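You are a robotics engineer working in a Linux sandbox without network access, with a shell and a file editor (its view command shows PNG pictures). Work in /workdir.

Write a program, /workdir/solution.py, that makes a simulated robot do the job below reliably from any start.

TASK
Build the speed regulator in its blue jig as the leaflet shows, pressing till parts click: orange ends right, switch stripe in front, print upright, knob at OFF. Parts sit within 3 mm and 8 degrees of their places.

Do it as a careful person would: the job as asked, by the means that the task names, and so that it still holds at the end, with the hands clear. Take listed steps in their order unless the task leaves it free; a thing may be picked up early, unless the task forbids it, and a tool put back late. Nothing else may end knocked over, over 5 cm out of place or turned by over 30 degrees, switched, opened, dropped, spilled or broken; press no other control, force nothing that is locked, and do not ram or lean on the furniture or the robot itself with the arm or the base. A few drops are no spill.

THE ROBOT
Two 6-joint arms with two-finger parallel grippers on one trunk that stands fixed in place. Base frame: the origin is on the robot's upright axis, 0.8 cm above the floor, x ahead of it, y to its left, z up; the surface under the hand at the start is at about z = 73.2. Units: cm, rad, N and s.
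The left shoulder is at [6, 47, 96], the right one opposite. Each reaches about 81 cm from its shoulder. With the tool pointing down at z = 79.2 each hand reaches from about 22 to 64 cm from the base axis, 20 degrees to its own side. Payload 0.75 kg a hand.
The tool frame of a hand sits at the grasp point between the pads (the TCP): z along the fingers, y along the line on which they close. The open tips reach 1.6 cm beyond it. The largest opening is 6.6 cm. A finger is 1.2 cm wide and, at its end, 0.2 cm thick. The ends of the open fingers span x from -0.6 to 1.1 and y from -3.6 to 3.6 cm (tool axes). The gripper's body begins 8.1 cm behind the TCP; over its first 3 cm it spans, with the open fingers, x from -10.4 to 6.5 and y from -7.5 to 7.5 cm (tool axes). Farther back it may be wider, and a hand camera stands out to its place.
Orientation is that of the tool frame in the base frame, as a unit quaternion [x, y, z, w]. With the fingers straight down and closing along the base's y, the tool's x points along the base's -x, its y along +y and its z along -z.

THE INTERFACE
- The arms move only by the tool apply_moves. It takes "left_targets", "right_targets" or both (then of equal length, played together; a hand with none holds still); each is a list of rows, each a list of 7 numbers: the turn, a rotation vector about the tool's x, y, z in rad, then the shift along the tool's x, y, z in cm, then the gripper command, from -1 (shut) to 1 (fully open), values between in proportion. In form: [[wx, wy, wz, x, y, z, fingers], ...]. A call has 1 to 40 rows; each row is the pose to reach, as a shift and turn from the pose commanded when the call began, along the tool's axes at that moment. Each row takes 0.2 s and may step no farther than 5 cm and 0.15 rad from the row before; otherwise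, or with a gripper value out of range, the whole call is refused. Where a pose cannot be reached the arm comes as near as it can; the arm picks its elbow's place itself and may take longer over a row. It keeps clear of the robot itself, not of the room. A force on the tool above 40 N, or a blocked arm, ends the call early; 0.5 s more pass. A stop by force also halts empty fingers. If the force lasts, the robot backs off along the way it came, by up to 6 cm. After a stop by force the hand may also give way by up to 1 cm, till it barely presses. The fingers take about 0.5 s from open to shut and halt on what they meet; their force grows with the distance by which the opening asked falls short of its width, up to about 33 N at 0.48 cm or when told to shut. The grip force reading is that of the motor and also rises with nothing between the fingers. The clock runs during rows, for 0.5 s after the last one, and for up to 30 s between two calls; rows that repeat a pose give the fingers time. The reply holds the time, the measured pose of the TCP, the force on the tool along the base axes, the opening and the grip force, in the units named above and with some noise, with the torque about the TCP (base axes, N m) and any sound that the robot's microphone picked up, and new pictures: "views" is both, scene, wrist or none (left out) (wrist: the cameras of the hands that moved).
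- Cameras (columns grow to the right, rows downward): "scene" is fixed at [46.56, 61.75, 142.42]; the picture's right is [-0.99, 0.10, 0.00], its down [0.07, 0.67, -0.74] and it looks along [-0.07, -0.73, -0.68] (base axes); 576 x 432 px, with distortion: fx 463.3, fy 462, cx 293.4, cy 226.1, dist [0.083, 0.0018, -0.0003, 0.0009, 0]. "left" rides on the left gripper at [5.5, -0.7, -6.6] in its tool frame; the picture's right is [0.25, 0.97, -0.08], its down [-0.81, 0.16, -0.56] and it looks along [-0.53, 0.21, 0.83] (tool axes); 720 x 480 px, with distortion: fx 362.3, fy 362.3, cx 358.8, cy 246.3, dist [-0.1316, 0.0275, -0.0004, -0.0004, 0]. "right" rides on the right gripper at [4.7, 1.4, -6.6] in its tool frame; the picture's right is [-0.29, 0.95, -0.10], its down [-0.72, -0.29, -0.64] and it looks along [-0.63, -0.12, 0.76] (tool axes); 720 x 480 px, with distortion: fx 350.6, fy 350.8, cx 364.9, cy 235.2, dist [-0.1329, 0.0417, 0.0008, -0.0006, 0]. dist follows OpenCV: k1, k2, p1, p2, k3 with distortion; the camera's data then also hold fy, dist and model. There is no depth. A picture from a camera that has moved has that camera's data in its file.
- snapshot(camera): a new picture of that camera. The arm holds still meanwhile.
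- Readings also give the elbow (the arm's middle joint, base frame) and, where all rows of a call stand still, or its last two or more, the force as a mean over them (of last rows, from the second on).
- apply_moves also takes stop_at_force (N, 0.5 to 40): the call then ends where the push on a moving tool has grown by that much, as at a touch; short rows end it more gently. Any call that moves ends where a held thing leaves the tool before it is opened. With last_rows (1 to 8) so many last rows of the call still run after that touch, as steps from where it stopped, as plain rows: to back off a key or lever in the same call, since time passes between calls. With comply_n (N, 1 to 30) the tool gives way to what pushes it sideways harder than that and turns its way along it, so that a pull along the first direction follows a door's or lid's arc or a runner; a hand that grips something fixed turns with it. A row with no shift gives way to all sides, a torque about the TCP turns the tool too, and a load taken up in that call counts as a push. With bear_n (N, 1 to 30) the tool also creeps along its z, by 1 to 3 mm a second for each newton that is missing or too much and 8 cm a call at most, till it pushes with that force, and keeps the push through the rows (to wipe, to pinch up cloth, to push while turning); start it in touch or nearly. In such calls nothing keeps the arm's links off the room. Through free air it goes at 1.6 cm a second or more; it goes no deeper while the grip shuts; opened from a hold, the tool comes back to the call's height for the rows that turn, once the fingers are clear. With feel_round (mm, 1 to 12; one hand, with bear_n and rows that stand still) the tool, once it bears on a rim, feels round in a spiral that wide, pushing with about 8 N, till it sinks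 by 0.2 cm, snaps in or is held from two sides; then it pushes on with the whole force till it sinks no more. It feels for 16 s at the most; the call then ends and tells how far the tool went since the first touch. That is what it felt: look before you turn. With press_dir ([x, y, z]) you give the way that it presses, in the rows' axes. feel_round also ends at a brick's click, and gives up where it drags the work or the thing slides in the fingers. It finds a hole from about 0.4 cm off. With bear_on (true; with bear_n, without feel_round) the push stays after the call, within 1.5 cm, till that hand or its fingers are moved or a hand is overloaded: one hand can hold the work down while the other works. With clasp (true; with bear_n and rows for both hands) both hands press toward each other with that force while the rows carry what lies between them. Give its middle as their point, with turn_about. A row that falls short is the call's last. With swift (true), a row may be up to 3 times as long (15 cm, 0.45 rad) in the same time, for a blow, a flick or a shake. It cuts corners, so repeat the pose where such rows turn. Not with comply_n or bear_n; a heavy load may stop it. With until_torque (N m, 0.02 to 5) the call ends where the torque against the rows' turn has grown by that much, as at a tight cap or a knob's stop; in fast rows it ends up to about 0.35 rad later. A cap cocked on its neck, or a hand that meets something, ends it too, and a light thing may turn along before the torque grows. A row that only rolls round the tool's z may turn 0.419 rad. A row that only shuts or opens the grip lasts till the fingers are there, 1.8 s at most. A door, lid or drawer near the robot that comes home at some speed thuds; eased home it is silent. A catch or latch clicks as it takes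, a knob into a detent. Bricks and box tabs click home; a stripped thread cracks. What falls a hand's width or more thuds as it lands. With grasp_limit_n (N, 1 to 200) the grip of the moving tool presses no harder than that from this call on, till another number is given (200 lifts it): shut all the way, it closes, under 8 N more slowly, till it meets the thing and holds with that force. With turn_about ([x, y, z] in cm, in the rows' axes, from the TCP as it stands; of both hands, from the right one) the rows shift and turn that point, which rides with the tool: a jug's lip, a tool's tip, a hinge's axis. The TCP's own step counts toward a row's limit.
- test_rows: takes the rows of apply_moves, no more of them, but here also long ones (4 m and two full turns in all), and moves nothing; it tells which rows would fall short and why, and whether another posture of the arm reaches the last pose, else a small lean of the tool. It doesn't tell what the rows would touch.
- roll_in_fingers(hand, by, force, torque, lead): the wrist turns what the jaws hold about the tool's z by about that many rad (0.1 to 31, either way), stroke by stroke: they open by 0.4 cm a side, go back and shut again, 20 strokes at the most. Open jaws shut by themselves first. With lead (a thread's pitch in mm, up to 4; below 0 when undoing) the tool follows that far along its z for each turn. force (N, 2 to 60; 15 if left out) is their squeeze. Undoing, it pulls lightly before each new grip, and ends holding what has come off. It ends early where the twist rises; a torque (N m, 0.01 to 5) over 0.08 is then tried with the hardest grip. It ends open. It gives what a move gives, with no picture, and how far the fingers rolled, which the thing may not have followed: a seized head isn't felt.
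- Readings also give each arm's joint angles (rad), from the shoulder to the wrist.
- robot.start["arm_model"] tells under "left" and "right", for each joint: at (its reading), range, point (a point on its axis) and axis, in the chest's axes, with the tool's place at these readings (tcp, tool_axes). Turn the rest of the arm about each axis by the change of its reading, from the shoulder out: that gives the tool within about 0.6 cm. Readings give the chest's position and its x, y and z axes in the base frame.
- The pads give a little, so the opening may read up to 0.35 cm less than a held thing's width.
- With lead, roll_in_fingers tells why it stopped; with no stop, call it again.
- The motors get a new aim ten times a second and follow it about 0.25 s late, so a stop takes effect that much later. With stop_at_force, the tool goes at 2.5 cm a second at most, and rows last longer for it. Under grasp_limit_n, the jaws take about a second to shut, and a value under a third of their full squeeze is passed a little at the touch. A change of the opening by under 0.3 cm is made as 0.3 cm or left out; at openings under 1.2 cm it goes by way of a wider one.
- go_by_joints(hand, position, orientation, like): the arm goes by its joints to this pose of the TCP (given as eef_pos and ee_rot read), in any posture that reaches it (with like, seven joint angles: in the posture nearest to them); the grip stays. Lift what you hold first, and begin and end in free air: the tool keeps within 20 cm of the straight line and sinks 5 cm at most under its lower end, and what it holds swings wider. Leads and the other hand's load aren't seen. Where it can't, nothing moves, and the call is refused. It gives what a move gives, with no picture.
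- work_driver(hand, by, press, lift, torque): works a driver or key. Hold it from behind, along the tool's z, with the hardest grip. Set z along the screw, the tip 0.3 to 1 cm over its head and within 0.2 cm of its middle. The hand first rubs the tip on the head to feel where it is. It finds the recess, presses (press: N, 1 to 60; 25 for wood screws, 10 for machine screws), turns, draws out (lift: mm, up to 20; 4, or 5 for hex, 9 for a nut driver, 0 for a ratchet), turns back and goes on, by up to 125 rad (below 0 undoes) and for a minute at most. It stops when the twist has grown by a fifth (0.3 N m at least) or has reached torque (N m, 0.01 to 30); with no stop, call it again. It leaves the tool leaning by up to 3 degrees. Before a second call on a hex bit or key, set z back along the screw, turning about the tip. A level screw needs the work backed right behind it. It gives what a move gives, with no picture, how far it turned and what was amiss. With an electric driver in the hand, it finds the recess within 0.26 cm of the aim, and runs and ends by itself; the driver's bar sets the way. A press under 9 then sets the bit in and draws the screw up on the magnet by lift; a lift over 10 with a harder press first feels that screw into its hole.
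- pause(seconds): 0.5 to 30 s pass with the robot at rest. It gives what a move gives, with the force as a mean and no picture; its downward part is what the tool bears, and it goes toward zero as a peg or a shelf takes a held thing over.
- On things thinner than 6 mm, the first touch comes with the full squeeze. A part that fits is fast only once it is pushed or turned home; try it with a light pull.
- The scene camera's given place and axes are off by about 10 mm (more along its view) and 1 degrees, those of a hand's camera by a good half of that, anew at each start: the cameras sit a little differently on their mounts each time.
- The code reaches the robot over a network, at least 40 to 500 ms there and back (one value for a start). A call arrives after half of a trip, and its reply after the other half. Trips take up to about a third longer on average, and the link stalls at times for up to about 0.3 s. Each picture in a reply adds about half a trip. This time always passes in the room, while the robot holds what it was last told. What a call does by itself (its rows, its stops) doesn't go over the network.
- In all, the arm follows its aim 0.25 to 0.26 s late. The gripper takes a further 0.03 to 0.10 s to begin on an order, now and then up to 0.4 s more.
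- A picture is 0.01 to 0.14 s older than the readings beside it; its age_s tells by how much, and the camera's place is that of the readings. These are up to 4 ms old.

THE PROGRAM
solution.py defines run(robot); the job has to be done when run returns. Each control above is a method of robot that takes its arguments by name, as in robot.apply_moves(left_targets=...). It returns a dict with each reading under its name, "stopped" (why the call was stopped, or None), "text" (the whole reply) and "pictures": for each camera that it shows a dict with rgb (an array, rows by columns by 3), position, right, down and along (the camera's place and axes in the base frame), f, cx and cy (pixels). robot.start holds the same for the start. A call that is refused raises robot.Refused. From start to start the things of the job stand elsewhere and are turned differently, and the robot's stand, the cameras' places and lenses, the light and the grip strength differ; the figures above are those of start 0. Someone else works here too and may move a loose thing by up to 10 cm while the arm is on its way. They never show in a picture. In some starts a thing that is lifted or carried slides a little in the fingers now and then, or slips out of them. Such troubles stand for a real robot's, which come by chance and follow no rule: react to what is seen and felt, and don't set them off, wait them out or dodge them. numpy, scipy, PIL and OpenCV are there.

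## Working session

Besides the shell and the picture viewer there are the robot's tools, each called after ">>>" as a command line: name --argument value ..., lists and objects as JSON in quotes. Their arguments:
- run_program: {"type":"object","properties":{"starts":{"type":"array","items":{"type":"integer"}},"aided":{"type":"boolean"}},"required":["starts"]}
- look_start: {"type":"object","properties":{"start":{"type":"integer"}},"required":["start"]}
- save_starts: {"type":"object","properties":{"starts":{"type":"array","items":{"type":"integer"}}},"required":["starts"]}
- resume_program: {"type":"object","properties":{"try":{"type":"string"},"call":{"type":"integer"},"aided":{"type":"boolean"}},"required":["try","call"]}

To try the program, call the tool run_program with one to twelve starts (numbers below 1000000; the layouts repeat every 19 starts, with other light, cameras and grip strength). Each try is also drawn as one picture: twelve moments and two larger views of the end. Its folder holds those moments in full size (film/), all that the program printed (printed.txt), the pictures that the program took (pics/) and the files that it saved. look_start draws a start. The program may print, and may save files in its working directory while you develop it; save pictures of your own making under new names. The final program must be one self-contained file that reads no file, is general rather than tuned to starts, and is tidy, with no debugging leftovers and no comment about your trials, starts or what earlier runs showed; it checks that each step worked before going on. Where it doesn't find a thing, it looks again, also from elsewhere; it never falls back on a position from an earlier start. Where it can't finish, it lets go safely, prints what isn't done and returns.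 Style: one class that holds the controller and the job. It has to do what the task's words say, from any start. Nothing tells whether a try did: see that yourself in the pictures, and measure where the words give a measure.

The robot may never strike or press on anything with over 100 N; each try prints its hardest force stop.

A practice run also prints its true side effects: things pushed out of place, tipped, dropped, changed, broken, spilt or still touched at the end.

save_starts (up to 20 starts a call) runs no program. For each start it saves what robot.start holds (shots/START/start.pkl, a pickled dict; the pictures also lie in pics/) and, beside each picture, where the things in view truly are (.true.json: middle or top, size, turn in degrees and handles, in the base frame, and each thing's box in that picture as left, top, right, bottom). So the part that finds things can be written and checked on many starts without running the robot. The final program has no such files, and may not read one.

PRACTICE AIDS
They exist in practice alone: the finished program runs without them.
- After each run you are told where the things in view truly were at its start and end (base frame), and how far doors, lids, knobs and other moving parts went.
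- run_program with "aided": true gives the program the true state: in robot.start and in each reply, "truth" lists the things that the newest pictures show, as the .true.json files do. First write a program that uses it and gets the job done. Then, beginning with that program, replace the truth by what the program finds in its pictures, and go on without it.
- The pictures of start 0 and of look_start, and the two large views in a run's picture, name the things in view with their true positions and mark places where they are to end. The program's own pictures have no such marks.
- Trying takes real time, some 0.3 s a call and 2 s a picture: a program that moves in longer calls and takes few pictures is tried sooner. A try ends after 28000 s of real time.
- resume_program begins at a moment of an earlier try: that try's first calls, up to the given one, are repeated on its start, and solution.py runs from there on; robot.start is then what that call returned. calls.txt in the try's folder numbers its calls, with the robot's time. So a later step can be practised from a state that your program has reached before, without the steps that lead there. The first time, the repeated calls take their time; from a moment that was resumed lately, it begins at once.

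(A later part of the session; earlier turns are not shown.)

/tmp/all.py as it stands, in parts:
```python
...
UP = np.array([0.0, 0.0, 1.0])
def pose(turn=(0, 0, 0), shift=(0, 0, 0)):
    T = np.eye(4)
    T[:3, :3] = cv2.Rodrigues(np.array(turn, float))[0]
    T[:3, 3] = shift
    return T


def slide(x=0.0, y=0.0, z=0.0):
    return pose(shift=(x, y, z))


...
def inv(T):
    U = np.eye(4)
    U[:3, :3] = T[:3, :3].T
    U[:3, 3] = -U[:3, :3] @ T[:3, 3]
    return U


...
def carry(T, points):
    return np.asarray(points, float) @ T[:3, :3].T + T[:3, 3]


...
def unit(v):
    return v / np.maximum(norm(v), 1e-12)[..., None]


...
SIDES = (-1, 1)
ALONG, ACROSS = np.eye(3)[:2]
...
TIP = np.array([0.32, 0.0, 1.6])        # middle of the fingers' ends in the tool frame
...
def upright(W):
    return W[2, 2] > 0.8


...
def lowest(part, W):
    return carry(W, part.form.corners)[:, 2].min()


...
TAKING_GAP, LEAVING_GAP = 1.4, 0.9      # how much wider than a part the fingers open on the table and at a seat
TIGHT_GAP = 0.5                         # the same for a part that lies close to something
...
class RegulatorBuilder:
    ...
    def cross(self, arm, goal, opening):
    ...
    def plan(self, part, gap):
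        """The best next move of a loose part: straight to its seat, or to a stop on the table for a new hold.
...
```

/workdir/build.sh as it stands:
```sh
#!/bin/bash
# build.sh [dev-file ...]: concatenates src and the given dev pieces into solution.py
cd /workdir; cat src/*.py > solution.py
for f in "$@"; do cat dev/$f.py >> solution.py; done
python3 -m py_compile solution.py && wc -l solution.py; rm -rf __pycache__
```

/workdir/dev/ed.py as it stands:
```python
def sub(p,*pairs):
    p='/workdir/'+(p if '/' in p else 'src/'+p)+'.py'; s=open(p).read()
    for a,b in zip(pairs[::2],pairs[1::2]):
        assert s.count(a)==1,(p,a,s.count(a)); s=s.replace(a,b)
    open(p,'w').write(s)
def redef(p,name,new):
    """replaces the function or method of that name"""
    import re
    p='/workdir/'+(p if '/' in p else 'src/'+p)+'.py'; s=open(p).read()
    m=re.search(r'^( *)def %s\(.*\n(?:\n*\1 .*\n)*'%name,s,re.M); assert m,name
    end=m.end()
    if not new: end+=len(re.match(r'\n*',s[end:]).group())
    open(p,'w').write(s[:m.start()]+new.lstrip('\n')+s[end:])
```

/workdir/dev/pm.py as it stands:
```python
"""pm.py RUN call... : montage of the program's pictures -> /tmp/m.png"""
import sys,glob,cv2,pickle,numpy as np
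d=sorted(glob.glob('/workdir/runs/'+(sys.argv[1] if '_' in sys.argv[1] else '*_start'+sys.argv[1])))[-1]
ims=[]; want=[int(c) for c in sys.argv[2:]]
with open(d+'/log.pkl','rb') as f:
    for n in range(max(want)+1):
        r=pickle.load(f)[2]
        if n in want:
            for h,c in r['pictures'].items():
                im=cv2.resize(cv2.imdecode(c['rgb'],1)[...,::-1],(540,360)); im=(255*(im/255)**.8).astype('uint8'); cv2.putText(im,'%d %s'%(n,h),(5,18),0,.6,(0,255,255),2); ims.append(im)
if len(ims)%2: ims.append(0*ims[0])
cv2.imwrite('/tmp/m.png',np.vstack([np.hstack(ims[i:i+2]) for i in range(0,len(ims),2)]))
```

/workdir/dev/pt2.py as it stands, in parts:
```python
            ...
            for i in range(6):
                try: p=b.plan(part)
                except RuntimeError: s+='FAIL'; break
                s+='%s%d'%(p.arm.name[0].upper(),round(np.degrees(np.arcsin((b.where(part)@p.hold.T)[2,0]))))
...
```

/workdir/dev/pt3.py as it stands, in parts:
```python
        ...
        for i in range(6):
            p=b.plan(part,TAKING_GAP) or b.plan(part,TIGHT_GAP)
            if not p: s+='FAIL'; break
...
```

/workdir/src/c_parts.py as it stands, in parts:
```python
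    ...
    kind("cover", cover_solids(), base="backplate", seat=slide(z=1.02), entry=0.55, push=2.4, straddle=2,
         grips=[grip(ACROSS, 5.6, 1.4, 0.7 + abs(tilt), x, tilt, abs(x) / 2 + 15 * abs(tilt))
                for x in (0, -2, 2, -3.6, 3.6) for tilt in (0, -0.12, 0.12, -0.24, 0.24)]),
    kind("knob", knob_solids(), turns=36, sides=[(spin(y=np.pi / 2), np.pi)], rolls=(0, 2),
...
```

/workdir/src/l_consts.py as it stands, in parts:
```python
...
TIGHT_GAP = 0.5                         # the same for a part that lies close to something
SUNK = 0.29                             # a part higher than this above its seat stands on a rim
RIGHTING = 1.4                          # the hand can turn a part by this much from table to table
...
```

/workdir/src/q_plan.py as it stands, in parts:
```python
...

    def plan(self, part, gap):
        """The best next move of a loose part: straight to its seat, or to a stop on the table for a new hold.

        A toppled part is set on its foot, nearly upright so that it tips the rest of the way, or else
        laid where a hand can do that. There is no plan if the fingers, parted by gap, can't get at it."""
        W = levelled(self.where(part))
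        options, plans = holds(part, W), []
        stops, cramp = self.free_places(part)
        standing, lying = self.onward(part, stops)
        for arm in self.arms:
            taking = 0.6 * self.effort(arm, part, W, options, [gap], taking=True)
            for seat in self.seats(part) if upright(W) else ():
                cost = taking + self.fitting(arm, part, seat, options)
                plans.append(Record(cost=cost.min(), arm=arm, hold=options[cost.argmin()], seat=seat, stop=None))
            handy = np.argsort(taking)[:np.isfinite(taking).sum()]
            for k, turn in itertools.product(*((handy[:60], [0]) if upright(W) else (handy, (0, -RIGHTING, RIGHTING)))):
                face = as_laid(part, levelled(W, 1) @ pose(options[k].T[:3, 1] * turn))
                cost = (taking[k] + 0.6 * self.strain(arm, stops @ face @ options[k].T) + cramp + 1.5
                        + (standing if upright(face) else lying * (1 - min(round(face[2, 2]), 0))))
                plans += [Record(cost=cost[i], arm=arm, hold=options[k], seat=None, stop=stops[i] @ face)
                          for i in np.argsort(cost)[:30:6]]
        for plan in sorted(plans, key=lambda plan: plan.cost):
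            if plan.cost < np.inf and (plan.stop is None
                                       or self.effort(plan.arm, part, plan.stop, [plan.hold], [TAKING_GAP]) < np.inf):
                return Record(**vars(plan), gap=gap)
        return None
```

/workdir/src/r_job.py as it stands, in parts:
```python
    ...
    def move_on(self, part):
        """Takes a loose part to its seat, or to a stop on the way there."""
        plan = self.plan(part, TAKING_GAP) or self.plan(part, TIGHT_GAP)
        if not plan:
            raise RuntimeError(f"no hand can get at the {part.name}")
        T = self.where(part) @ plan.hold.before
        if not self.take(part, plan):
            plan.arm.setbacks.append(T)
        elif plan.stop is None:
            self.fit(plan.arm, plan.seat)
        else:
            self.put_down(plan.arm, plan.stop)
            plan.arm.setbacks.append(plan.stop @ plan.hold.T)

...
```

```bash
cd /workdir/dev && export OMP_NUM_THREADS=1 OPENBLAS_NUM_THREADS=1 && (DX=-0.8 timeout 560 python3 pt3.py 3 73.0 0 0 4 6 8 11 12 13 14 17 18 > /tmp/o1 2>&1 & DX=-1.5 timeout 560 python3 pt3.py 4 73.0 0 0 4 6 8 11 12 13 14 17 18 > /tmp/o2 2>&1; wait); cat /tmp/o1 /tmp/o2
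```

```text
0 bac:L16>L32 boa:R28 yel:L16 red:R4>L20 blu:R0(w1.1,x-0)>L40 swi:R4>L28 cov:L28 kno:R28 7s
4 bac:L32 boa:L8(w1.0,x4)>R4>R4(w1.0,x4)>R36 yel:R0>L16 red:R32(w0.9,x-0)>L20 blu:L40 swi:R4>L28 cov:R8>L28 kno:L28 9s
6 bac:L28(w5.6,x-2) boa:L8(w1.0,x4)>R32 yel:R4>L20 red:R0(w0.9,x-0)>L24 blu:R4>L40!-0.013 swi:R4>L32 cov:R0>L32 kno:R28 9s
8 bac:L24(w0.6,x-5)>R24 boa:L4>R12 yel:R40 red:R32 blu:R-20 swi:R24 cov:R24 kno:R16 5s
11 bac:L28(w5.6,x-2) boa:L32(w2.4,x0) yel:L20 red:R0(w0.9,x0)>L24 blu:R0(w1.1,x0)>L40!-0.009 swi:R4>L32 cov:R20(w5.6,x2)>L32 kno:R32 7s
12 bac:L16(w0.6,x5)>R20 boa:R20 yel:R28 red:R24 blu:R-12 swi:R16 cov:L4>R16 kno:R12 6s
13 bac:L32(w5.6,x-1) boa:R4>R20 yel:L20 red:R4>L28 blu:R0>R-28 swi:R36 cov:L28(w5.6,x-2) kno:R24 6s
14 bac:L36(w0.6,x-5)>R28 boa:L4>R16 yel:R40!-0.002 red:R32!-0.006 blu:R-20 swi:R24 cov:R24 kno:R16 5s
17 bac:L16 boa:R-48(w2.4,x-3)>L28 yel:R4>L8 red:R20>L8 blu:R0(w1.1,x0)>L20 swi:R4>L16 cov:L16 kno:L8 7s
18 bac:L4>L20 boa:R24>L28 yel:L-8 red:R4(w0.9,x0)>L12 blu:R0(w1.1,x0)>L24 swi:R4>L16 cov:L16 kno:R4>L12 8s
0 bac:L-4(w0.6,x5)>L28(w5.6,x-2) boa:R32 yel:L20 red:R0>L24 blu:R-40!-0.000 swi:R4>L32 cov:L32 kno:R28 6s
4 bac:L28(w5.6,x-2) boa:L36(w2.4,x0) yel:R0>L20 red:R-36(w0.9,x0)>L24 blu:R4>L40!-0.028 swi:R4>L32 cov:R12>L24(w5.6,x-2) kno:L28 8s
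6 bac:L32(w5.6,x-1) boa:L12(w1.0,x4)>R32!-0.000 yel:R4>L20 red:R0(w0.9,x-0)>L28 blu:R4>R-40!-0.013 swi:R4>L36 cov:R0>L36 kno:R28 8s
8 bac:L24(w0.6,x-5)>R28 boa:L4>R16 yel:R4>R40!-0.014 red:R36 blu:R-20 swi:R28 cov:R28 kno:R16 6s
11 bac:L32(w5.6,x-1) boa:L40(w2.4,x0) yel:L20 red:R0(w0.9,x0)>L28 blu:R4(w1.1,x0)>L-44!-0.035 swi:R4>L36 cov:R24(w5.6,x2)>L36 kno:R32 7s
12 bac:L20(w0.6,x5)>R20 boa:R20 yel:R32 red:R28 blu:R-16 swi:R20 cov:L4>R20 kno:R12 6s
13 bac:L8>R32(w5.6,x1) boa:R4>R24 yel:L24 red:R4>L32 blu:R-28!-0.002 swi:R40 cov:L32(w5.6,x-2) kno:R28 6s
14 bac:L36(w0.6,x-5)>R32 boa:L0>R16 yel:R40!-0.035 red:R4>R40 blu:R-24 swi:R28 cov:R28 kno:R20 6s
17 bac:L20 boa:FAIL yel:R0>L8 red:R24>L12 blu:R-4(w1.1,x0)>L24 swi:R4>L16 cov:L16 kno:L12 7s
18 bac:L4>L20 boa:R28>L32 yel:L8 red:R4(w0.9,x0)>L12 blu:R0(w1.1,x0)>L28 swi:R4>L20 cov:L20 kno:R4>L12 8s
```

```bash
cd /workdir/dev && export OMP_NUM_THREADS=1 OPENBLAS_NUM_THREADS=1 && python3 - <<'E'
from ed import *
redef('c_parts','grip','''
def grip(axis, width, height, floor, x=0.0, cost=0.0):
    """A way to hold a part: the closing line, the middle of the hold and the lowest place for a finger."""
    return Record(axis=axis, width=width, middle=np.array([x, 0.0, height]), floor=floor, cost=cost)
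''')
sub('c_parts','''grips=[grip(ACROSS, 5.6, 1.4, 0.7 + abs(tilt), x, tilt, abs(x) / 2 + 15 * abs(tilt))
                for x in (0, -2, 2, -3.6, 3.6) for tilt in (0, -0.12, 0.12, -0.24, 0.24)]),''',
'''grips=[grip(ACROSS, 5.6, 1.4, 0.7, x, abs(x) / 2) for x in (0, -2, 2, -3.6, 3.6)]),''')
redef('g_plan','holds','''
def holds(part, W, tilts=(0,)):
    """The ways to take a part that lies at W: the tool's pose in the part's frame before and after gripping.

    With a tilt of the closing line the hand reaches farther, and the part rights itself between the pads."""
    found, slope = [], max(0.45, 0.01 + min(abs(W[2, :3] @ hold.axis) for hold in part.grips))
    for hold, tilt, side in itertools.product(part.grips, tilts, SIDES):
        across, middle = side * W[:3, :3] @ hold.axis, carry(W, hold.middle)
        if abs(across[2]) > slope:
            continue
        down = unit(across * across[2] - UP)
        depth = (hold.middle[2] - hold.floor if upright(W) else middle[2] - lowest(part, W) - 0.15) - abs(tilt)
        tilted = slide(*middle) @ pose(np.cross(across, down) * tilt) @ slide(*-middle)
        for lean in np.radians(np.arange(-52, 53, 4)):
            along = pose(across * lean)[:3, :3] @ down
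            tip = middle + 0.4 * (along - np.cos(lean) * down) + down * min(0.5, depth - 0.5 * abs(np.sin(lean)))
            T = np.eye(4)
            T[:3, :3] = np.column_stack([np.cross(across, along), across, along])
            T[:3, 3] = tip - T[:3, :3] @ TIP
            found.append(Record(before=inv(W) @ tilted @ T, T=inv(W) @ T, width=hold.width,
                                cost=hold.cost + 15 * abs(tilt)))
    return found
''')
sub('q_plan','def plan(self, part, gap):','def plan(self, part, gap, tilts):','options, plans = holds(part, W), []','options, plans = holds(part, W, tilts), []')
sub('r_job','plan = self.plan(part, TAKING_GAP) or self.plan(part, TIGHT_GAP)',
'''plan = (self.plan(part, TAKING_GAP, TILTS if part.name == "cover" else TILTS[:1])
                or self.plan(part, TIGHT_GAP, TILTS))''')
sub('l_consts','SUNK = 0.29 ','TILTS = (0, -0.12, 0.12, -0.24, 0.24)   # of the closing line, for parts that are hard to reach\nSUNK = 0.29 ')
sub('dev/pt3','b.plan(part,TAKING_GAP) or b.plan(part,TIGHT_GAP)','b.plan(part,TAKING_GAP,TILTS if part.name=="cover" else TILTS[:1]) or b.plan(part,TIGHT_GAP,TILTS)')
sub('dev/pt2','''                try: p=b.plan(part)
                except RuntimeError: s+='FAIL'; break''','''                p=b.plan(part,TAKING_GAP,TILTS[:1]) or b.plan(part,TIGHT_GAP,TILTS)
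                if not p: s+='FAIL'; break''')
E
(DX=-1.5 timeout 560 python3 pt3.py 3 73.0 0 17 9 4 > /tmp/o1 2>&1;  DX=-3 timeout 560 python3 pt3.py 3 73.0 0 17 2 >> /tmp/o1 2>&1 ) & timeout 500 python3 pt2.py 5 8 > /tmp/o2 2>&1; wait; cat /tmp/o1 /tmp/o2
```

```text
17 bac:L20 boa:R32(w2.4,x-3,t)>L32 yel:R0>L8 red:R24>L12 blu:R-4(w1.1,x0)>L24 swi:R4>L16 cov:L16 kno:L12 8s
9 bac:L12 boa:L20 yel:L-4 red:R4(w0.9,x-0)>L-4 blu:R4>L16 swi:R4>L12 cov:R16(w5.6,x2,t)>L12 kno:R28 8s
4 bac:L28(w5.6,x-2) boa:L36(w2.4,x0) yel:R0>L20 red:R-36(w0.9,x0)>L24 blu:R4>L40!-0.028 swi:R4>L32 cov:R12>L24(w5.6,x-2) kno:L28 7s
17 bac:L4>L28 boa:R-40(w2.4,x-3,t)>L24(w2.4,x0) yel:R0>L12 red:R32(w0.9,x0)>L16 blu:R-4(w1.1,x0)>L32 swi:R4>L24 cov:L24 kno:L16 8s
2 bac:L0 boa:R40(w1.0,x4)>L8 yel:L4 red:L0 blu:R16(w1.1,x-0)>L-4 swi:R-4>L0 cov:L0 kno:R28>L0 8s
9 ye0(57,-25):R4/4_ L-40/40^ L0 | re1(39,-23):R40/-40^ L0 | bl0(33,27):L-40/40^ L12 | sw0(48,-9):R28/-52^ L8 | kn0(34,16):L4/4_ R-40/40^ L-8 17s
17 ye0(37,-30):R4/4_ R40/-40^ L4 | re1(32,-15):R4/4_ R40/-40^ L4 | bl0(36,10):L-40/40^ L16 | sw0(37,-29):R40/-40^ L12 | kn0(48,21):L-40/40^ L8 16s
3 ye0(37,28):L-40/40^ L0 | re1(34,-9):R4/4_ L-40/40^ L0 | bl0(42,-4):R32/-48^ L8 | sw1(34,-27):R-4/12_ L-40/40^ L4 | kn0(56,-9):R-40/40^ L0 15s
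7 ye1(31,-1):L40/-40^ R12 | re0(51,23):L40/-40^ R8 | bl0(36,11):L40/-40^ R0 | sw0(49,26):L32/-48^ R4 | kn0(45,-30):R-40/40^ R-4 14s
1 ye2(47,-22):R-40/40_ L-40/40^ L4 | re0(35,5):L4/4_ R-40/40^ L0 | bl0(46,27):L-40/40^ L-4 | sw1(32,5):L12/-4_ R-40/40^ L0 | kn1(57,-0):R-40/40_ R20/-10_ L-40/40^ L0 21s
15 ye0(34,-25):R4/4_ R-40/40^ R24 | re1(38,-12):R40/-40^ R20 | bl1(35,26):L-36/44^ R-8 | sw0(41,-7):R4/4_ R-40/40^ R12 | kn0(50,19):L31/-46^ R12 13s
18 ye0(33,5):R0/0_ L40/-40^ L4 | re2(49,-12):R32/-48_ L-40/40^ L8 | bl0(56,-13):R8/8_ R40/-40^ L20 | sw0(32,24):L4/4_ L-40/40^ L12 | kn0(45,19):L4/4_ L-40/40^ L8 19s
13 ye2(45,2):R-40/40_ R-40/40^ L16 | re2(55,-28):R40/-40_ L-40/40^ L20 | bl0(39,14):L36/-44^ R-24 | sw0(38,28):L-40/40^ L28 | kn0(38,13):L-40/40^ L16 14s
```

```bash
cd /workdir && grep -nE "TESTDROP|EXAMINED|SLID|DROP|BLOCK|CHECK|PUSH|PLAN|stopped|GIVEUP" runs/026_start234/trace.txt | cut -c1-170 | sed -n 1,80p; grep -B12 -A6 "stopped" runs/026_start224/trace.txt | cut -c1-200 | head -60
```

```text
11:22 PLAN backplate at[41.85 25.51 .78] up[.00 .00 1.00] z[-.00 .00] yaw -64 left cost 4.8 w 5.6 lean 32 seat
30:46  CHECK backplate None False [.5 .9 .1][.04 .05 .06]
31:46 PLAN board at[61.08 20.75 2.15] up[-.00 -.00 1.00] z[.00 -.00] yaw -101 left cost 6.2 w 1.0 lean 8 stop [32 2] up[-.00 .00 1.00]
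49:67 PLAN board at[32.02 2.33 .95] up[-.00 .00 1.00] z[-.00 .00] yaw -30 right cost 3.3 w 2.2 lean 24 seat
72:96  CHECK board None False [-.7 .1 .0][.04 -.06 -.01]
73:96 PLAN yellow capacitor at[40.22 -11.09 .76] up[.00 -.00 1.00] z[-.00 -.00] yaw 58 right cost 4.8 w 2.0 lean 4 stop [28 2] up[.00 .00 1.00]
91:116 PLAN yellow capacitor at[27.99 2.46 .76] up[.00 .00 1.00] z[.00 -.00] yaw 90 left cost 2.5 w 2.0 lean 16 seat
116:144  CHECK yellow capacitor None True [.0 .1 -.1][.00 .01 -.02]
117:144 PLAN red capacitor at[43.23 -16.09 .86] up[-.00 -.00 1.00] z[-.00 .00] yaw 121 right cost 5.5 w 0.9 lean 4 stop [28 2] up[.00 -.00 1.00]
127:157   SLID 0.57 [.3 .5 .0][-.02 -.02 -.17] -> [.2 .0 -.0][.00 .04 -.02] [.7 -2.8 .9]
129:159   SLID 0.58 [.0 .5 -.3][-.03 -.06 -.15] -> [-.0 .0 -.0][-.00 -.00 .00] [.7 -2.8 .9]
134:165 PLAN red capacitor at[28.05 2.65 .86] up[.00 -.00 1.00] z[-.00 .00] yaw 150 left cost 3.2 w 2.0 lean 20 seat
161:200    !! TESTDROP row 6 [-.1 .1 -.0][-.02 -.14 .50] w 1.89
162:200   descend x4 BLOCKED [-.13 .03 -.25]
163:202   SLID 0.63 [-.4 13.9 1.0][-.41 .01 -.38] -> [-.2 13.8 .7][-.42 .01 -.29] [-3.5 4.2 .5]
166:204   SLID 0.69 [1.3 -15.7 .2][.35 .04 -.05] -> [.3 -14.4 -.5][.31 .02 .34] [-3.5 4.2 .5]
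169:206   SLID 0.64 [.8 -1.4 .6][-.05 .02 -.35] -> [-.0 .0 -.0][-.00 -.00 .00] [-3.5 4.2 .5]
173:210 PLAN red capacitor at[42.90 7.69 .86] up[.00 .00 1.00] z[-.00 .00] yaw -150 left cost 3.8 w 2.0 lean -20 seat
184:221   SLID 0.67 [-1.2 .6 .2][-.03 -.03 -.26] -> [-.2 -.2 .0][.11 -.00 -.07] [-2.1 2.1 .2]
188:223   SLID 0.65 [-1.9 1.4 1.2][-.14 -.02 -.17] -> [-.1 .1 .2][-.00 .00 .00] [-2.1 .7 .3]
192:225   SLID 0.63 [-1.7 1.1 1.0][-.14 -.03 -.18] -> [-.0 -.0 .0][.00 -.00 -.00] [-2.1 .7 .3]
199:230 PLAN red capacitor at[43.02 5.04 .86] up[.00 -.00 1.00] z[-.00 .00] yaw 120 left cost 3.7 w 2.0 lean -20 seat
212:241   SLID 0.58 [-1.2 1.7 .9][-.03 .00 -.24] -> [.0 .1 .1][.10 .02 -.08] [-2.1 2.8 .2]
216:243   SLID 0.71 [-1.0 1.7 .6][-.13 -.02 -.28] -> [-.5 1.6 .4][-.10 -.01 -.24] [-.7 -4.2 .3]
220:245   SLID 0.72 [-.4 -.3 .3][-.04 -.01 -.06] -> [.0 -.4 -.0][-.00 -.00 -.01] [-.7 -4.2 .3]
227:250 PLAN red capacitor at[43.38 5.08 .86] up[.00 -.00 1.00] z[-.00 .00] yaw 120 left cost 3.7 w 2.0 lean -20 seat
240:262   SLID 0.51 [-1.0 2.4 1.1][-.03 .00 -.12] -> [.0 .5 .1][.04 .01 -.04] [.0 -4.2 .8]
244:264   SLID 0.68 [-.1 -1.0 .6][-.10 -.03 -.15] -> [.1 -.8 -.0][.02 -.00 -.01] [.0 -4.2 .8]
248:266   SLID 0.69 [-.7 -.7 1.1][-.13 -.03 -.16] -> [-.1 -.1 .1][.00 -.00 -.00] [.0 -4.2 .9]
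255:271 PLAN red capacitor at[43.27 4.93 .86] up[.00 -.00 1.00] z[-.00 .00] yaw 120 left cost 3.7 w 2.0 lean -20 seat
268:282   SLID 0.49 [-1.5 1.1 .8][-.04 -.02 -.21] -> [-.2 .0 .1][.07 -.00 -.06] [.0 -4.2 .3]
272:284   SLID 0.66 [-1.2 1.5 1.2][-.10 -.01 -.12] -> [.1 .1 .1][-.00 .01 .00] [.0 -4.2 .3]
277:286   SLID 0.65 [-.7 -1.3 .6][-.14 -.04 -.20] -> [-.0 -.7 -.1][.02 -.01 -.01] [.0 -4.2 .3]
284:291 PLAN red capacitor at[43.03 5.14 .86] up[.00 -.00 1.00] z[.00 -.00] yaw 120 left cost 3.7 w 2.0 lean -20 seat
315:315  CHECK red capacitor None True [-1.2 1.3 -.3][-.04 -.07 -.00]
316:315 PLAN blue capacitor at[36.12 -9.71 .96] up[.00 .00 1.00] z[.00 -.00] yaw 61 right cost 7.3 w 2.0 lean -32 seat
317:317 PLAN blue capacitor at[36.12 -9.71 .96] up[.00 .00 1.00] z[.00 -.00] yaw 61 right cost 8.0 w 2.0 lean -0 stop [31 5] up[.00 -.00 1.00]
336:338 PLAN blue capacitor at[30.78 5.12 .96] up[.00 -.00 1.00] z[-.00 -.00] yaw 60 left cost 6.0 w 2.0 lean 40 seat
346:349    !! TESTDROP row 32 z 6.01 w 0.0
347:350   DROPPED blue capacitor
364:357  EXAMINED at[45.97 -7.46 .55] up[-1.00 .00 -.00] z[-.64 -.77] yaw -130 TRUE[45.8 -7.2 .5] yaw 53.0 tilt 90
365:357 PLAN blue capacitor at[45.97 -7.46 .55] up[-1.00 .00 -.00] z[-.64 -.77] yaw -130 right cost 17.9 w 2.0 lean 28 stop [28 20] up[-.17 .00 .99]
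375:369   SLID 0.76 [-.0 -1.6 .4][.12 -.02 .01] -> [.0 -.2 .0][.01 .00 .01] [-.7 -1.4 .2]
377:371   SLID 0.73 [-.0 -1.6 .4][.11 -.02 -.00] -> [-.0 .1 .0][-.00 -.00 -.00] [-.7 -2.1 .1]
385:380  EXAMINED at[28.76 19.96 .96] up[.00 .00 1.00] z[.00 -.00] yaw 90 TRUE[28.3 20.1 .9] yaw -89.0 tilt 0
386:380 PLAN blue capacitor at[28.76 19.96 .96] up[.00 .00 1.00] z[.00 -.00] yaw 90 left cost 6.0 w 2.0 lean 40 seat
411:407  CHECK blue capacitor None True [.2 .5 .2][.02 .16 -.05]
412:407 PLAN switch at[43.22 -28.17 2.00] up[.00 -.00 1.00] z[.00 .00] yaw -69 right cost 6.1 w 2.0 lean 40 seat
419:420    !! TESTDROP row 3 z 6.50 w 0.0
420:421   DROPPED switch
427:425  EXAMINED at[43.31 -28.19 2.00] up[-.00 -.00 1.00] z[.00 -.00] yaw -69 TRUE[43.3 -28.0 2.0] yaw -69.0 tilt 0
428:425 PLAN switch at[43.31 -28.19 2.00] up[-.00 -.00 1.00] z[.00 -.00] yaw -69 right cost 6.1 w 2.0 lean 40 seat
450:451   SLID 0.54 [1.0 -4.0 .2][.07 .03 -.33] -> [.9 -4.0 .1][.08 .04 -.27] [2.8 -1.4 .4]
454:454   SLID 0.50 [.6 -.4 .2][-.15 .01 -.18] -> [.4 -.4 .1][-.12 .02 -.11] [2.1 -4.2 .2]
458:456   SLID 0.49 [.5 -.5 -.0][.01 .01 -.03] -> [.3 -.4 -.1][.01 .01 .01] [2.1 -4.2 .2]
464:462 PLAN switch at[43.58 2.58 2.00] up[-.00 -.00 1.00] z[-.00 -.00] yaw -180 right cost 6.1 w 2.0 lean 40 seat
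476:472    !! stopped in row 8 (right hand): the held thing left the tool; the commanded pose is now the measured one {} w 0.0
477:473   DROPPED switch
486:477  EXAMINED at[42.66 2.65 1.00] up[-1.00 .00 -.00] z[.98 -.21] yaw -12 TRUE[42.4 2.8 1.0] yaw -12.0 tilt 90
487:477 PLAN switch at[42.66 2.65 1.00] up[-1.00 .00 -.00] z[.98 -.21] yaw -12 left cost 47.5 w 2.0 lean 0 stop [41 31] up[-1.00 -.00 -.00]
508:500  EXAMINED at[41.61 28.99 1.00] up[-1.00 .00 -.00] z[.51 -.86] yaw -60 TRUE[41.2 29.2 1.0] yaw -59.0 tilt 90
509:500 PLAN switch at[41.61 28.99 1.00] up[-1.00 .00 -.00] z[.51 -.86] yaw -60 left cost 10.3 w 2.0 lean -40 stop [29 30] up[-.17 -.00 .99]
527:522  EXAMINED at[28.54 30.04 2.00] up[-.00 .00 1.00] z[.00 -.00] yaw -28 TRUE[28.0 30.1 2.0] yaw -29.0 tilt 0
528:522 PLAN switch at[28.54 30.04 2.00] up[-.00 .00 1.00] z[.00 -.00] yaw -28 left cost 6.2 w 2.0 lean 4 stop [28 22] up[.00 .00 1.00]
542:541 PLAN switch at[28.52 22.53 2.00] up[.00 -.00 1.00] z[.00 -.00] yaw 91 left cost 3.8 w 2.0 lean 28 seat
567:565  CHECK switch None True [.8 1.3 .6][-.06 .07 .01]
568:565 PLAN cover at[54.12 -15.57 1.20] up[.00 .00 1.00] z[-.00 .00] yaw -75 right cost 5.6 w 5.6 lean 40 seat
596:603  CHECK cover None True [-.2 .1 .3][-.04 .04 .12]
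597:603 PLAN knob at[66.83 -31.14 .86] up[-.00 -.00 1.00] z[.00 -.00] yaw -94 right cost 3.1 w 2.8 lean 24 seat
622:634  CHECK knob None True [-.1 .7 -.5][-.06 .08 -.03]
104   load 0.66 [.1 -.0 -.2][-.02 .00 .00] -> [.0 .0 -.1][-.01 .00 -.00] 
107   load [.0 .0 .7]
107   .track jig True 0.89 0.80 0.31 [.0 -.2 -.0][-.01 -.01 .02]
107   .track backpl True 0.55 0.47 0.16 [.0 .0 .1][-.04 .05 .03]
107   .track board True 0.67 0.59 0.49 [-.4 -.0 -.1][-.07 .08 .01]
110   descend x3  [.05 .01 .01]
111   load [.0 .0 .7]
111   .track jig True 0.84 0.83 0.28 [-.1 -.0 -.0][-.02 -.00 .02]
111   track backpl None 0.47 0.53 0.14 [-.3 .2 -.1][.00 -.00 .03]
111   .track board True 0.73 0.59 0.51 [-.4 .1 -.0][-.03 .01 .05]
112     nudge [.3 -.1 .0][-.02 .08 .43] [.03 -.00 -.32] F [2 1 1] w 1.88
113     nudge [.2 -.0 -.1][-.04 .07 .06] [-.00 .02 -.37] F [-1 0 2] w 1.88
119    !! stopped in row 3 (right hand): the force on the tool passed its limit at 40 N (the readings are from after the stop); the commanded pose is now the measured one {} w 1.88
119   press False 16/-.07 19/-.09 19/-.10 28/-.12 27/-.14 3/.01 [.2 .1 .4][-.01 -.01 .07] [-2 -1 2]
121     grip [.6 .6 .5][-.17 .14 .06]  F [6 6 1] w 2.87
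124   .track jig True 0.94 0.72 0.56 [-.2 -.2 -.0][-.00 .02 .04]
124   .track backpl True 0.69 0.41 0.33 [-.1 -.2 -.2][-.01 .02 .05]
124   .track board True 0.72 0.53 0.94 [-.4 .4 -.1][.08 .00 .09]
124   track yellow True 0.52 0.66 1.00 [.7 2.8 -1.4][-.01 .12 .61]
```

```bash
cd /workdir && awk '$1>=119 && $1<=175' runs/026_start224/trace.txt | grep -v "\.track" | cut -c1-200 | head -40; awk '$1>=210 && $1<=266' runs/026_start234/trace.txt | grep -E "load|SLID" | cut -c1-200; python3 dev/pm.py 026_start234 218 221 259 262
```

```text
119    !! stopped in row 3 (right hand): the force on the tool passed its limit at 40 N (the readings are from after the stop); the commanded pose is now the measured one {} w 1.88
119   press False 16/-.07 19/-.09 19/-.10 28/-.12 27/-.14 3/.01 [.2 .1 .4][-.01 -.01 .07] [-2 -1 2]
121     grip [.6 .6 .5][-.17 .14 .06]  F [6 6 1] w 2.87
124   track yellow True 0.52 0.66 1.00 [.7 2.8 -1.4][-.01 .12 .61]
124  CHECK yellow capacitor None False [.4 1.1 -.5][.01 .04 .15]
124 PUSH yellow capacitor right lean 20
127   track yellow True 0.52 0.72 1.00 [2.2 2.6 -.0][-.07 .05 .23]
128     grip tip[-.29 .28 3.00]  F [-1 0 1] w 0.0
133   descend x5  [.05 .04 .23]
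134     nudge tip[-.31 .30 2.01] [-.04 -.02 -.57] F [-0 -0 1] w 0.0
135     nudge tip[-.33 .34 1.86] [.04 .01 -.16] F [-0 -1 3] w 0.0
137    !! None {'heard': 'snap'} w 0.0
137   press True 12/-.09 19/-.24 tip[-.36 .35 1.62] [3 3 18]
141   track yellow True 0.35 0.73 0.99 [1.0 .3 -1.2][.01 .04 .06]
141  CHECK yellow capacitor None True [1.9 2.7 -.6][-.07 .09 .23]
141 PLAN red capacitor at[37.93 -19.21 .86] up[.00 -.00 1.00] z[-.00 -.00] yaw 71 right cost 2.5 w 2.0 lean 16 seat
143   track red ca True 0.83 0.85 1.00 [-.3 .2 .5][.04 -.02 -.07]
145   track jig None 0.78 0.80 0.03 [.0 -.0 .1][.01 -.00 -.00]
145   track red ca True 0.77 0.84 1.00 [.1 -.2 -.1][.02 .01 -.05]
146   descend x1  [.01 -.03 -.00]
147     nudge tipz 0.76 [.01 -.01 -.36] F [1 2 1] w 3.4
148     grip tipz 0.74  F [1 2 3] w 1.88
149   load 0.61 [.1 -.4 .1][.02 .00 -.01] -> [.1 -.1 -.0][.01 .00 -.00] 
152   load [.0 .0 .9]
156   descend x4  [-.01 .03 .00]
157   load [.0 .0 .9]
158     nudge [-.3 -.1 -.1][.02 -.02 .14] [-.00 -.04 -.62] F [2 2 3] w 1.88
159     nudge [-.2 .1 -.2][-.08 .00 .09] [.04 .09 -.05] F [0 -1 4] w 1.88
161    !! None {'heard': 'snap'} w 1.88
161   press True 15/-.06 17/-.17 [-.1 .1 .0][-.07 -.00 -.09] [3 3 17]
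163     grip [-.3 .3 .1][-.07 -.02 .34]  F [-5 -5 1] w 2.87
166  CHECK red capacitor None True [-.1 .1 .0][-.07 -.00 -.09]
166 PLAN blue capacitor at[47.41 -31.30 .96] up[-.00 -.00 1.00] z[-.00 .00] yaw 77 right cost 2.0 w 2.0 lean 4 seat
168   track blue c True 0.88 0.90 1.00 [.0 .0 .4][.02 -.02 -.06]
170   track blue c True 0.85 0.90 1.00 [.3 .0 .0][.03 -.03 -.11]
171   descend x1  [-.12 .01 -.05]
172     nudge tipz 0.70 [-.01 -.03 -.37] F [2 1 2] w 3.37
173     grip tipz 0.69  F [0 0 3] w 1.88
174   load 0.56 [.2 -.8 -.0][.00 .01 -.02] -> [.2 -.3 -.0][-.00 .01 -.01] 
218   load 0.71 [-.3 -.2 -.2][-.07 -.00 .01] -> [-.1 .0 -.0][-.05 -.00 .03] 
221   SLID 0.67 [-1.2 .6 .2][-.03 -.03 -.26] -> [-.2 -.2 .0][.11 -.00 -.07] [-2.1 2.1 .2]
223   SLID 0.65 [-1.9 1.4 1.2][-.14 -.02 -.17] -> [-.1 .1 .2][-.00 .00 .00] [-2.1 .7 .3]
225   SLID 0.63 [-1.7 1.1 1.0][-.14 -.03 -.18] -> [-.0 -.0 .0][.00 -.00 -.00] [-2.1 .7 .3]
238   load 0.66 [-.2 .2 -.2][-.04 .00 -.03] -> [-.0 .0 -.0][-.01 .00 .00] 
241   SLID 0.58 [-1.2 1.7 .9][-.03 .00 -.24] -> [.0 .1 .1][.10 .02 -.08] [-2.1 2.8 .2]
243   SLID 0.71 [-1.0 1.7 .6][-.13 -.02 -.28] -> [-.5 1.6 .4][-.10 -.01 -.24] [-.7 -4.2 .3]
245   SLID 0.72 [-.4 -.3 .3][-.04 -.01 -.06] -> [.0 -.4 -.0][-.00 -.00 -.01] [-.7 -4.2 .3]
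259   load 0.69 [-.1 -.0 -.0][-.06 -.00 -.01] -> [.0 -.0 -.0][-.03 .00 .02] 
262   SLID 0.51 [-1.0 2.4 1.1][-.03 .00 -.12] -> [.0 .5 .1][.04 .01 -.04] [.0 -4.2 .8]
264   SLID 0.68 [-.1 -1.0 .6][-.10 -.03 -.15] -> [.1 -.8 -.0][.02 -.00 -.01] [.0 -4.2 .8]
266   SLID 0.69 [-.7 -.7 1.1][-.13 -.03 -.16] -> [-.1 -.1 .1][.00 -.00 -.00] [.0 -4.2 .9]
```

View /tmp/m.png

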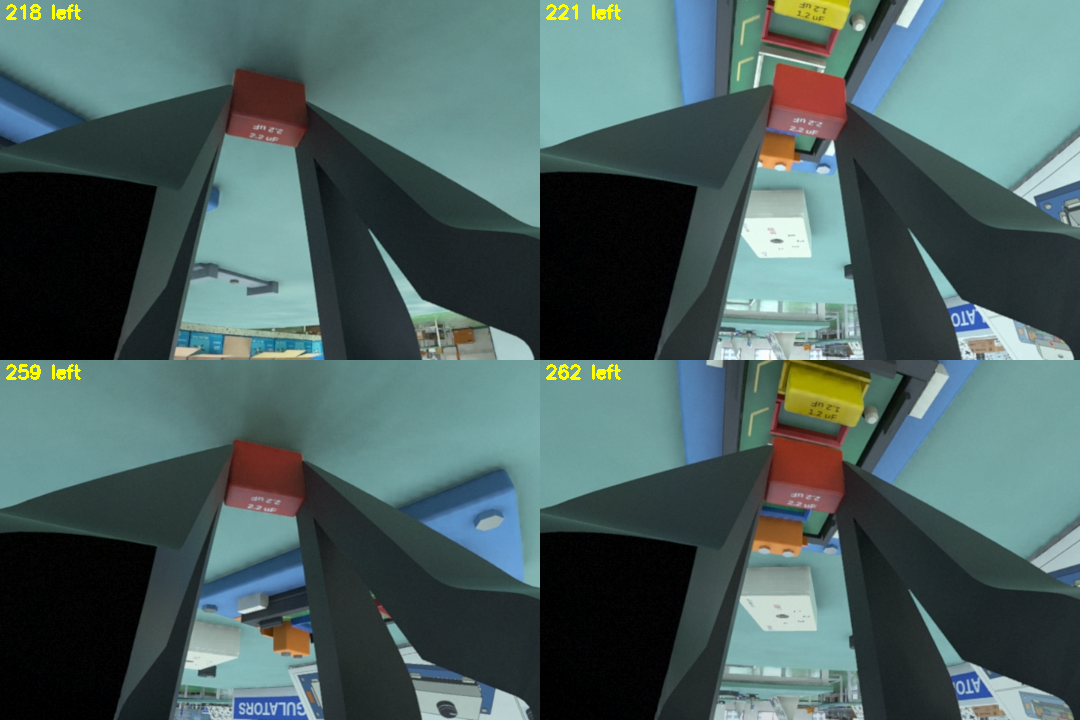

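```bash
cd /workdir && ./build.sh rec dbg drops && df -h /workdir | tail -1 && du -sh runs
```

```text
2017 solution.py
/dev/vda        252G   15G   67G  18% /
13G	runs
```

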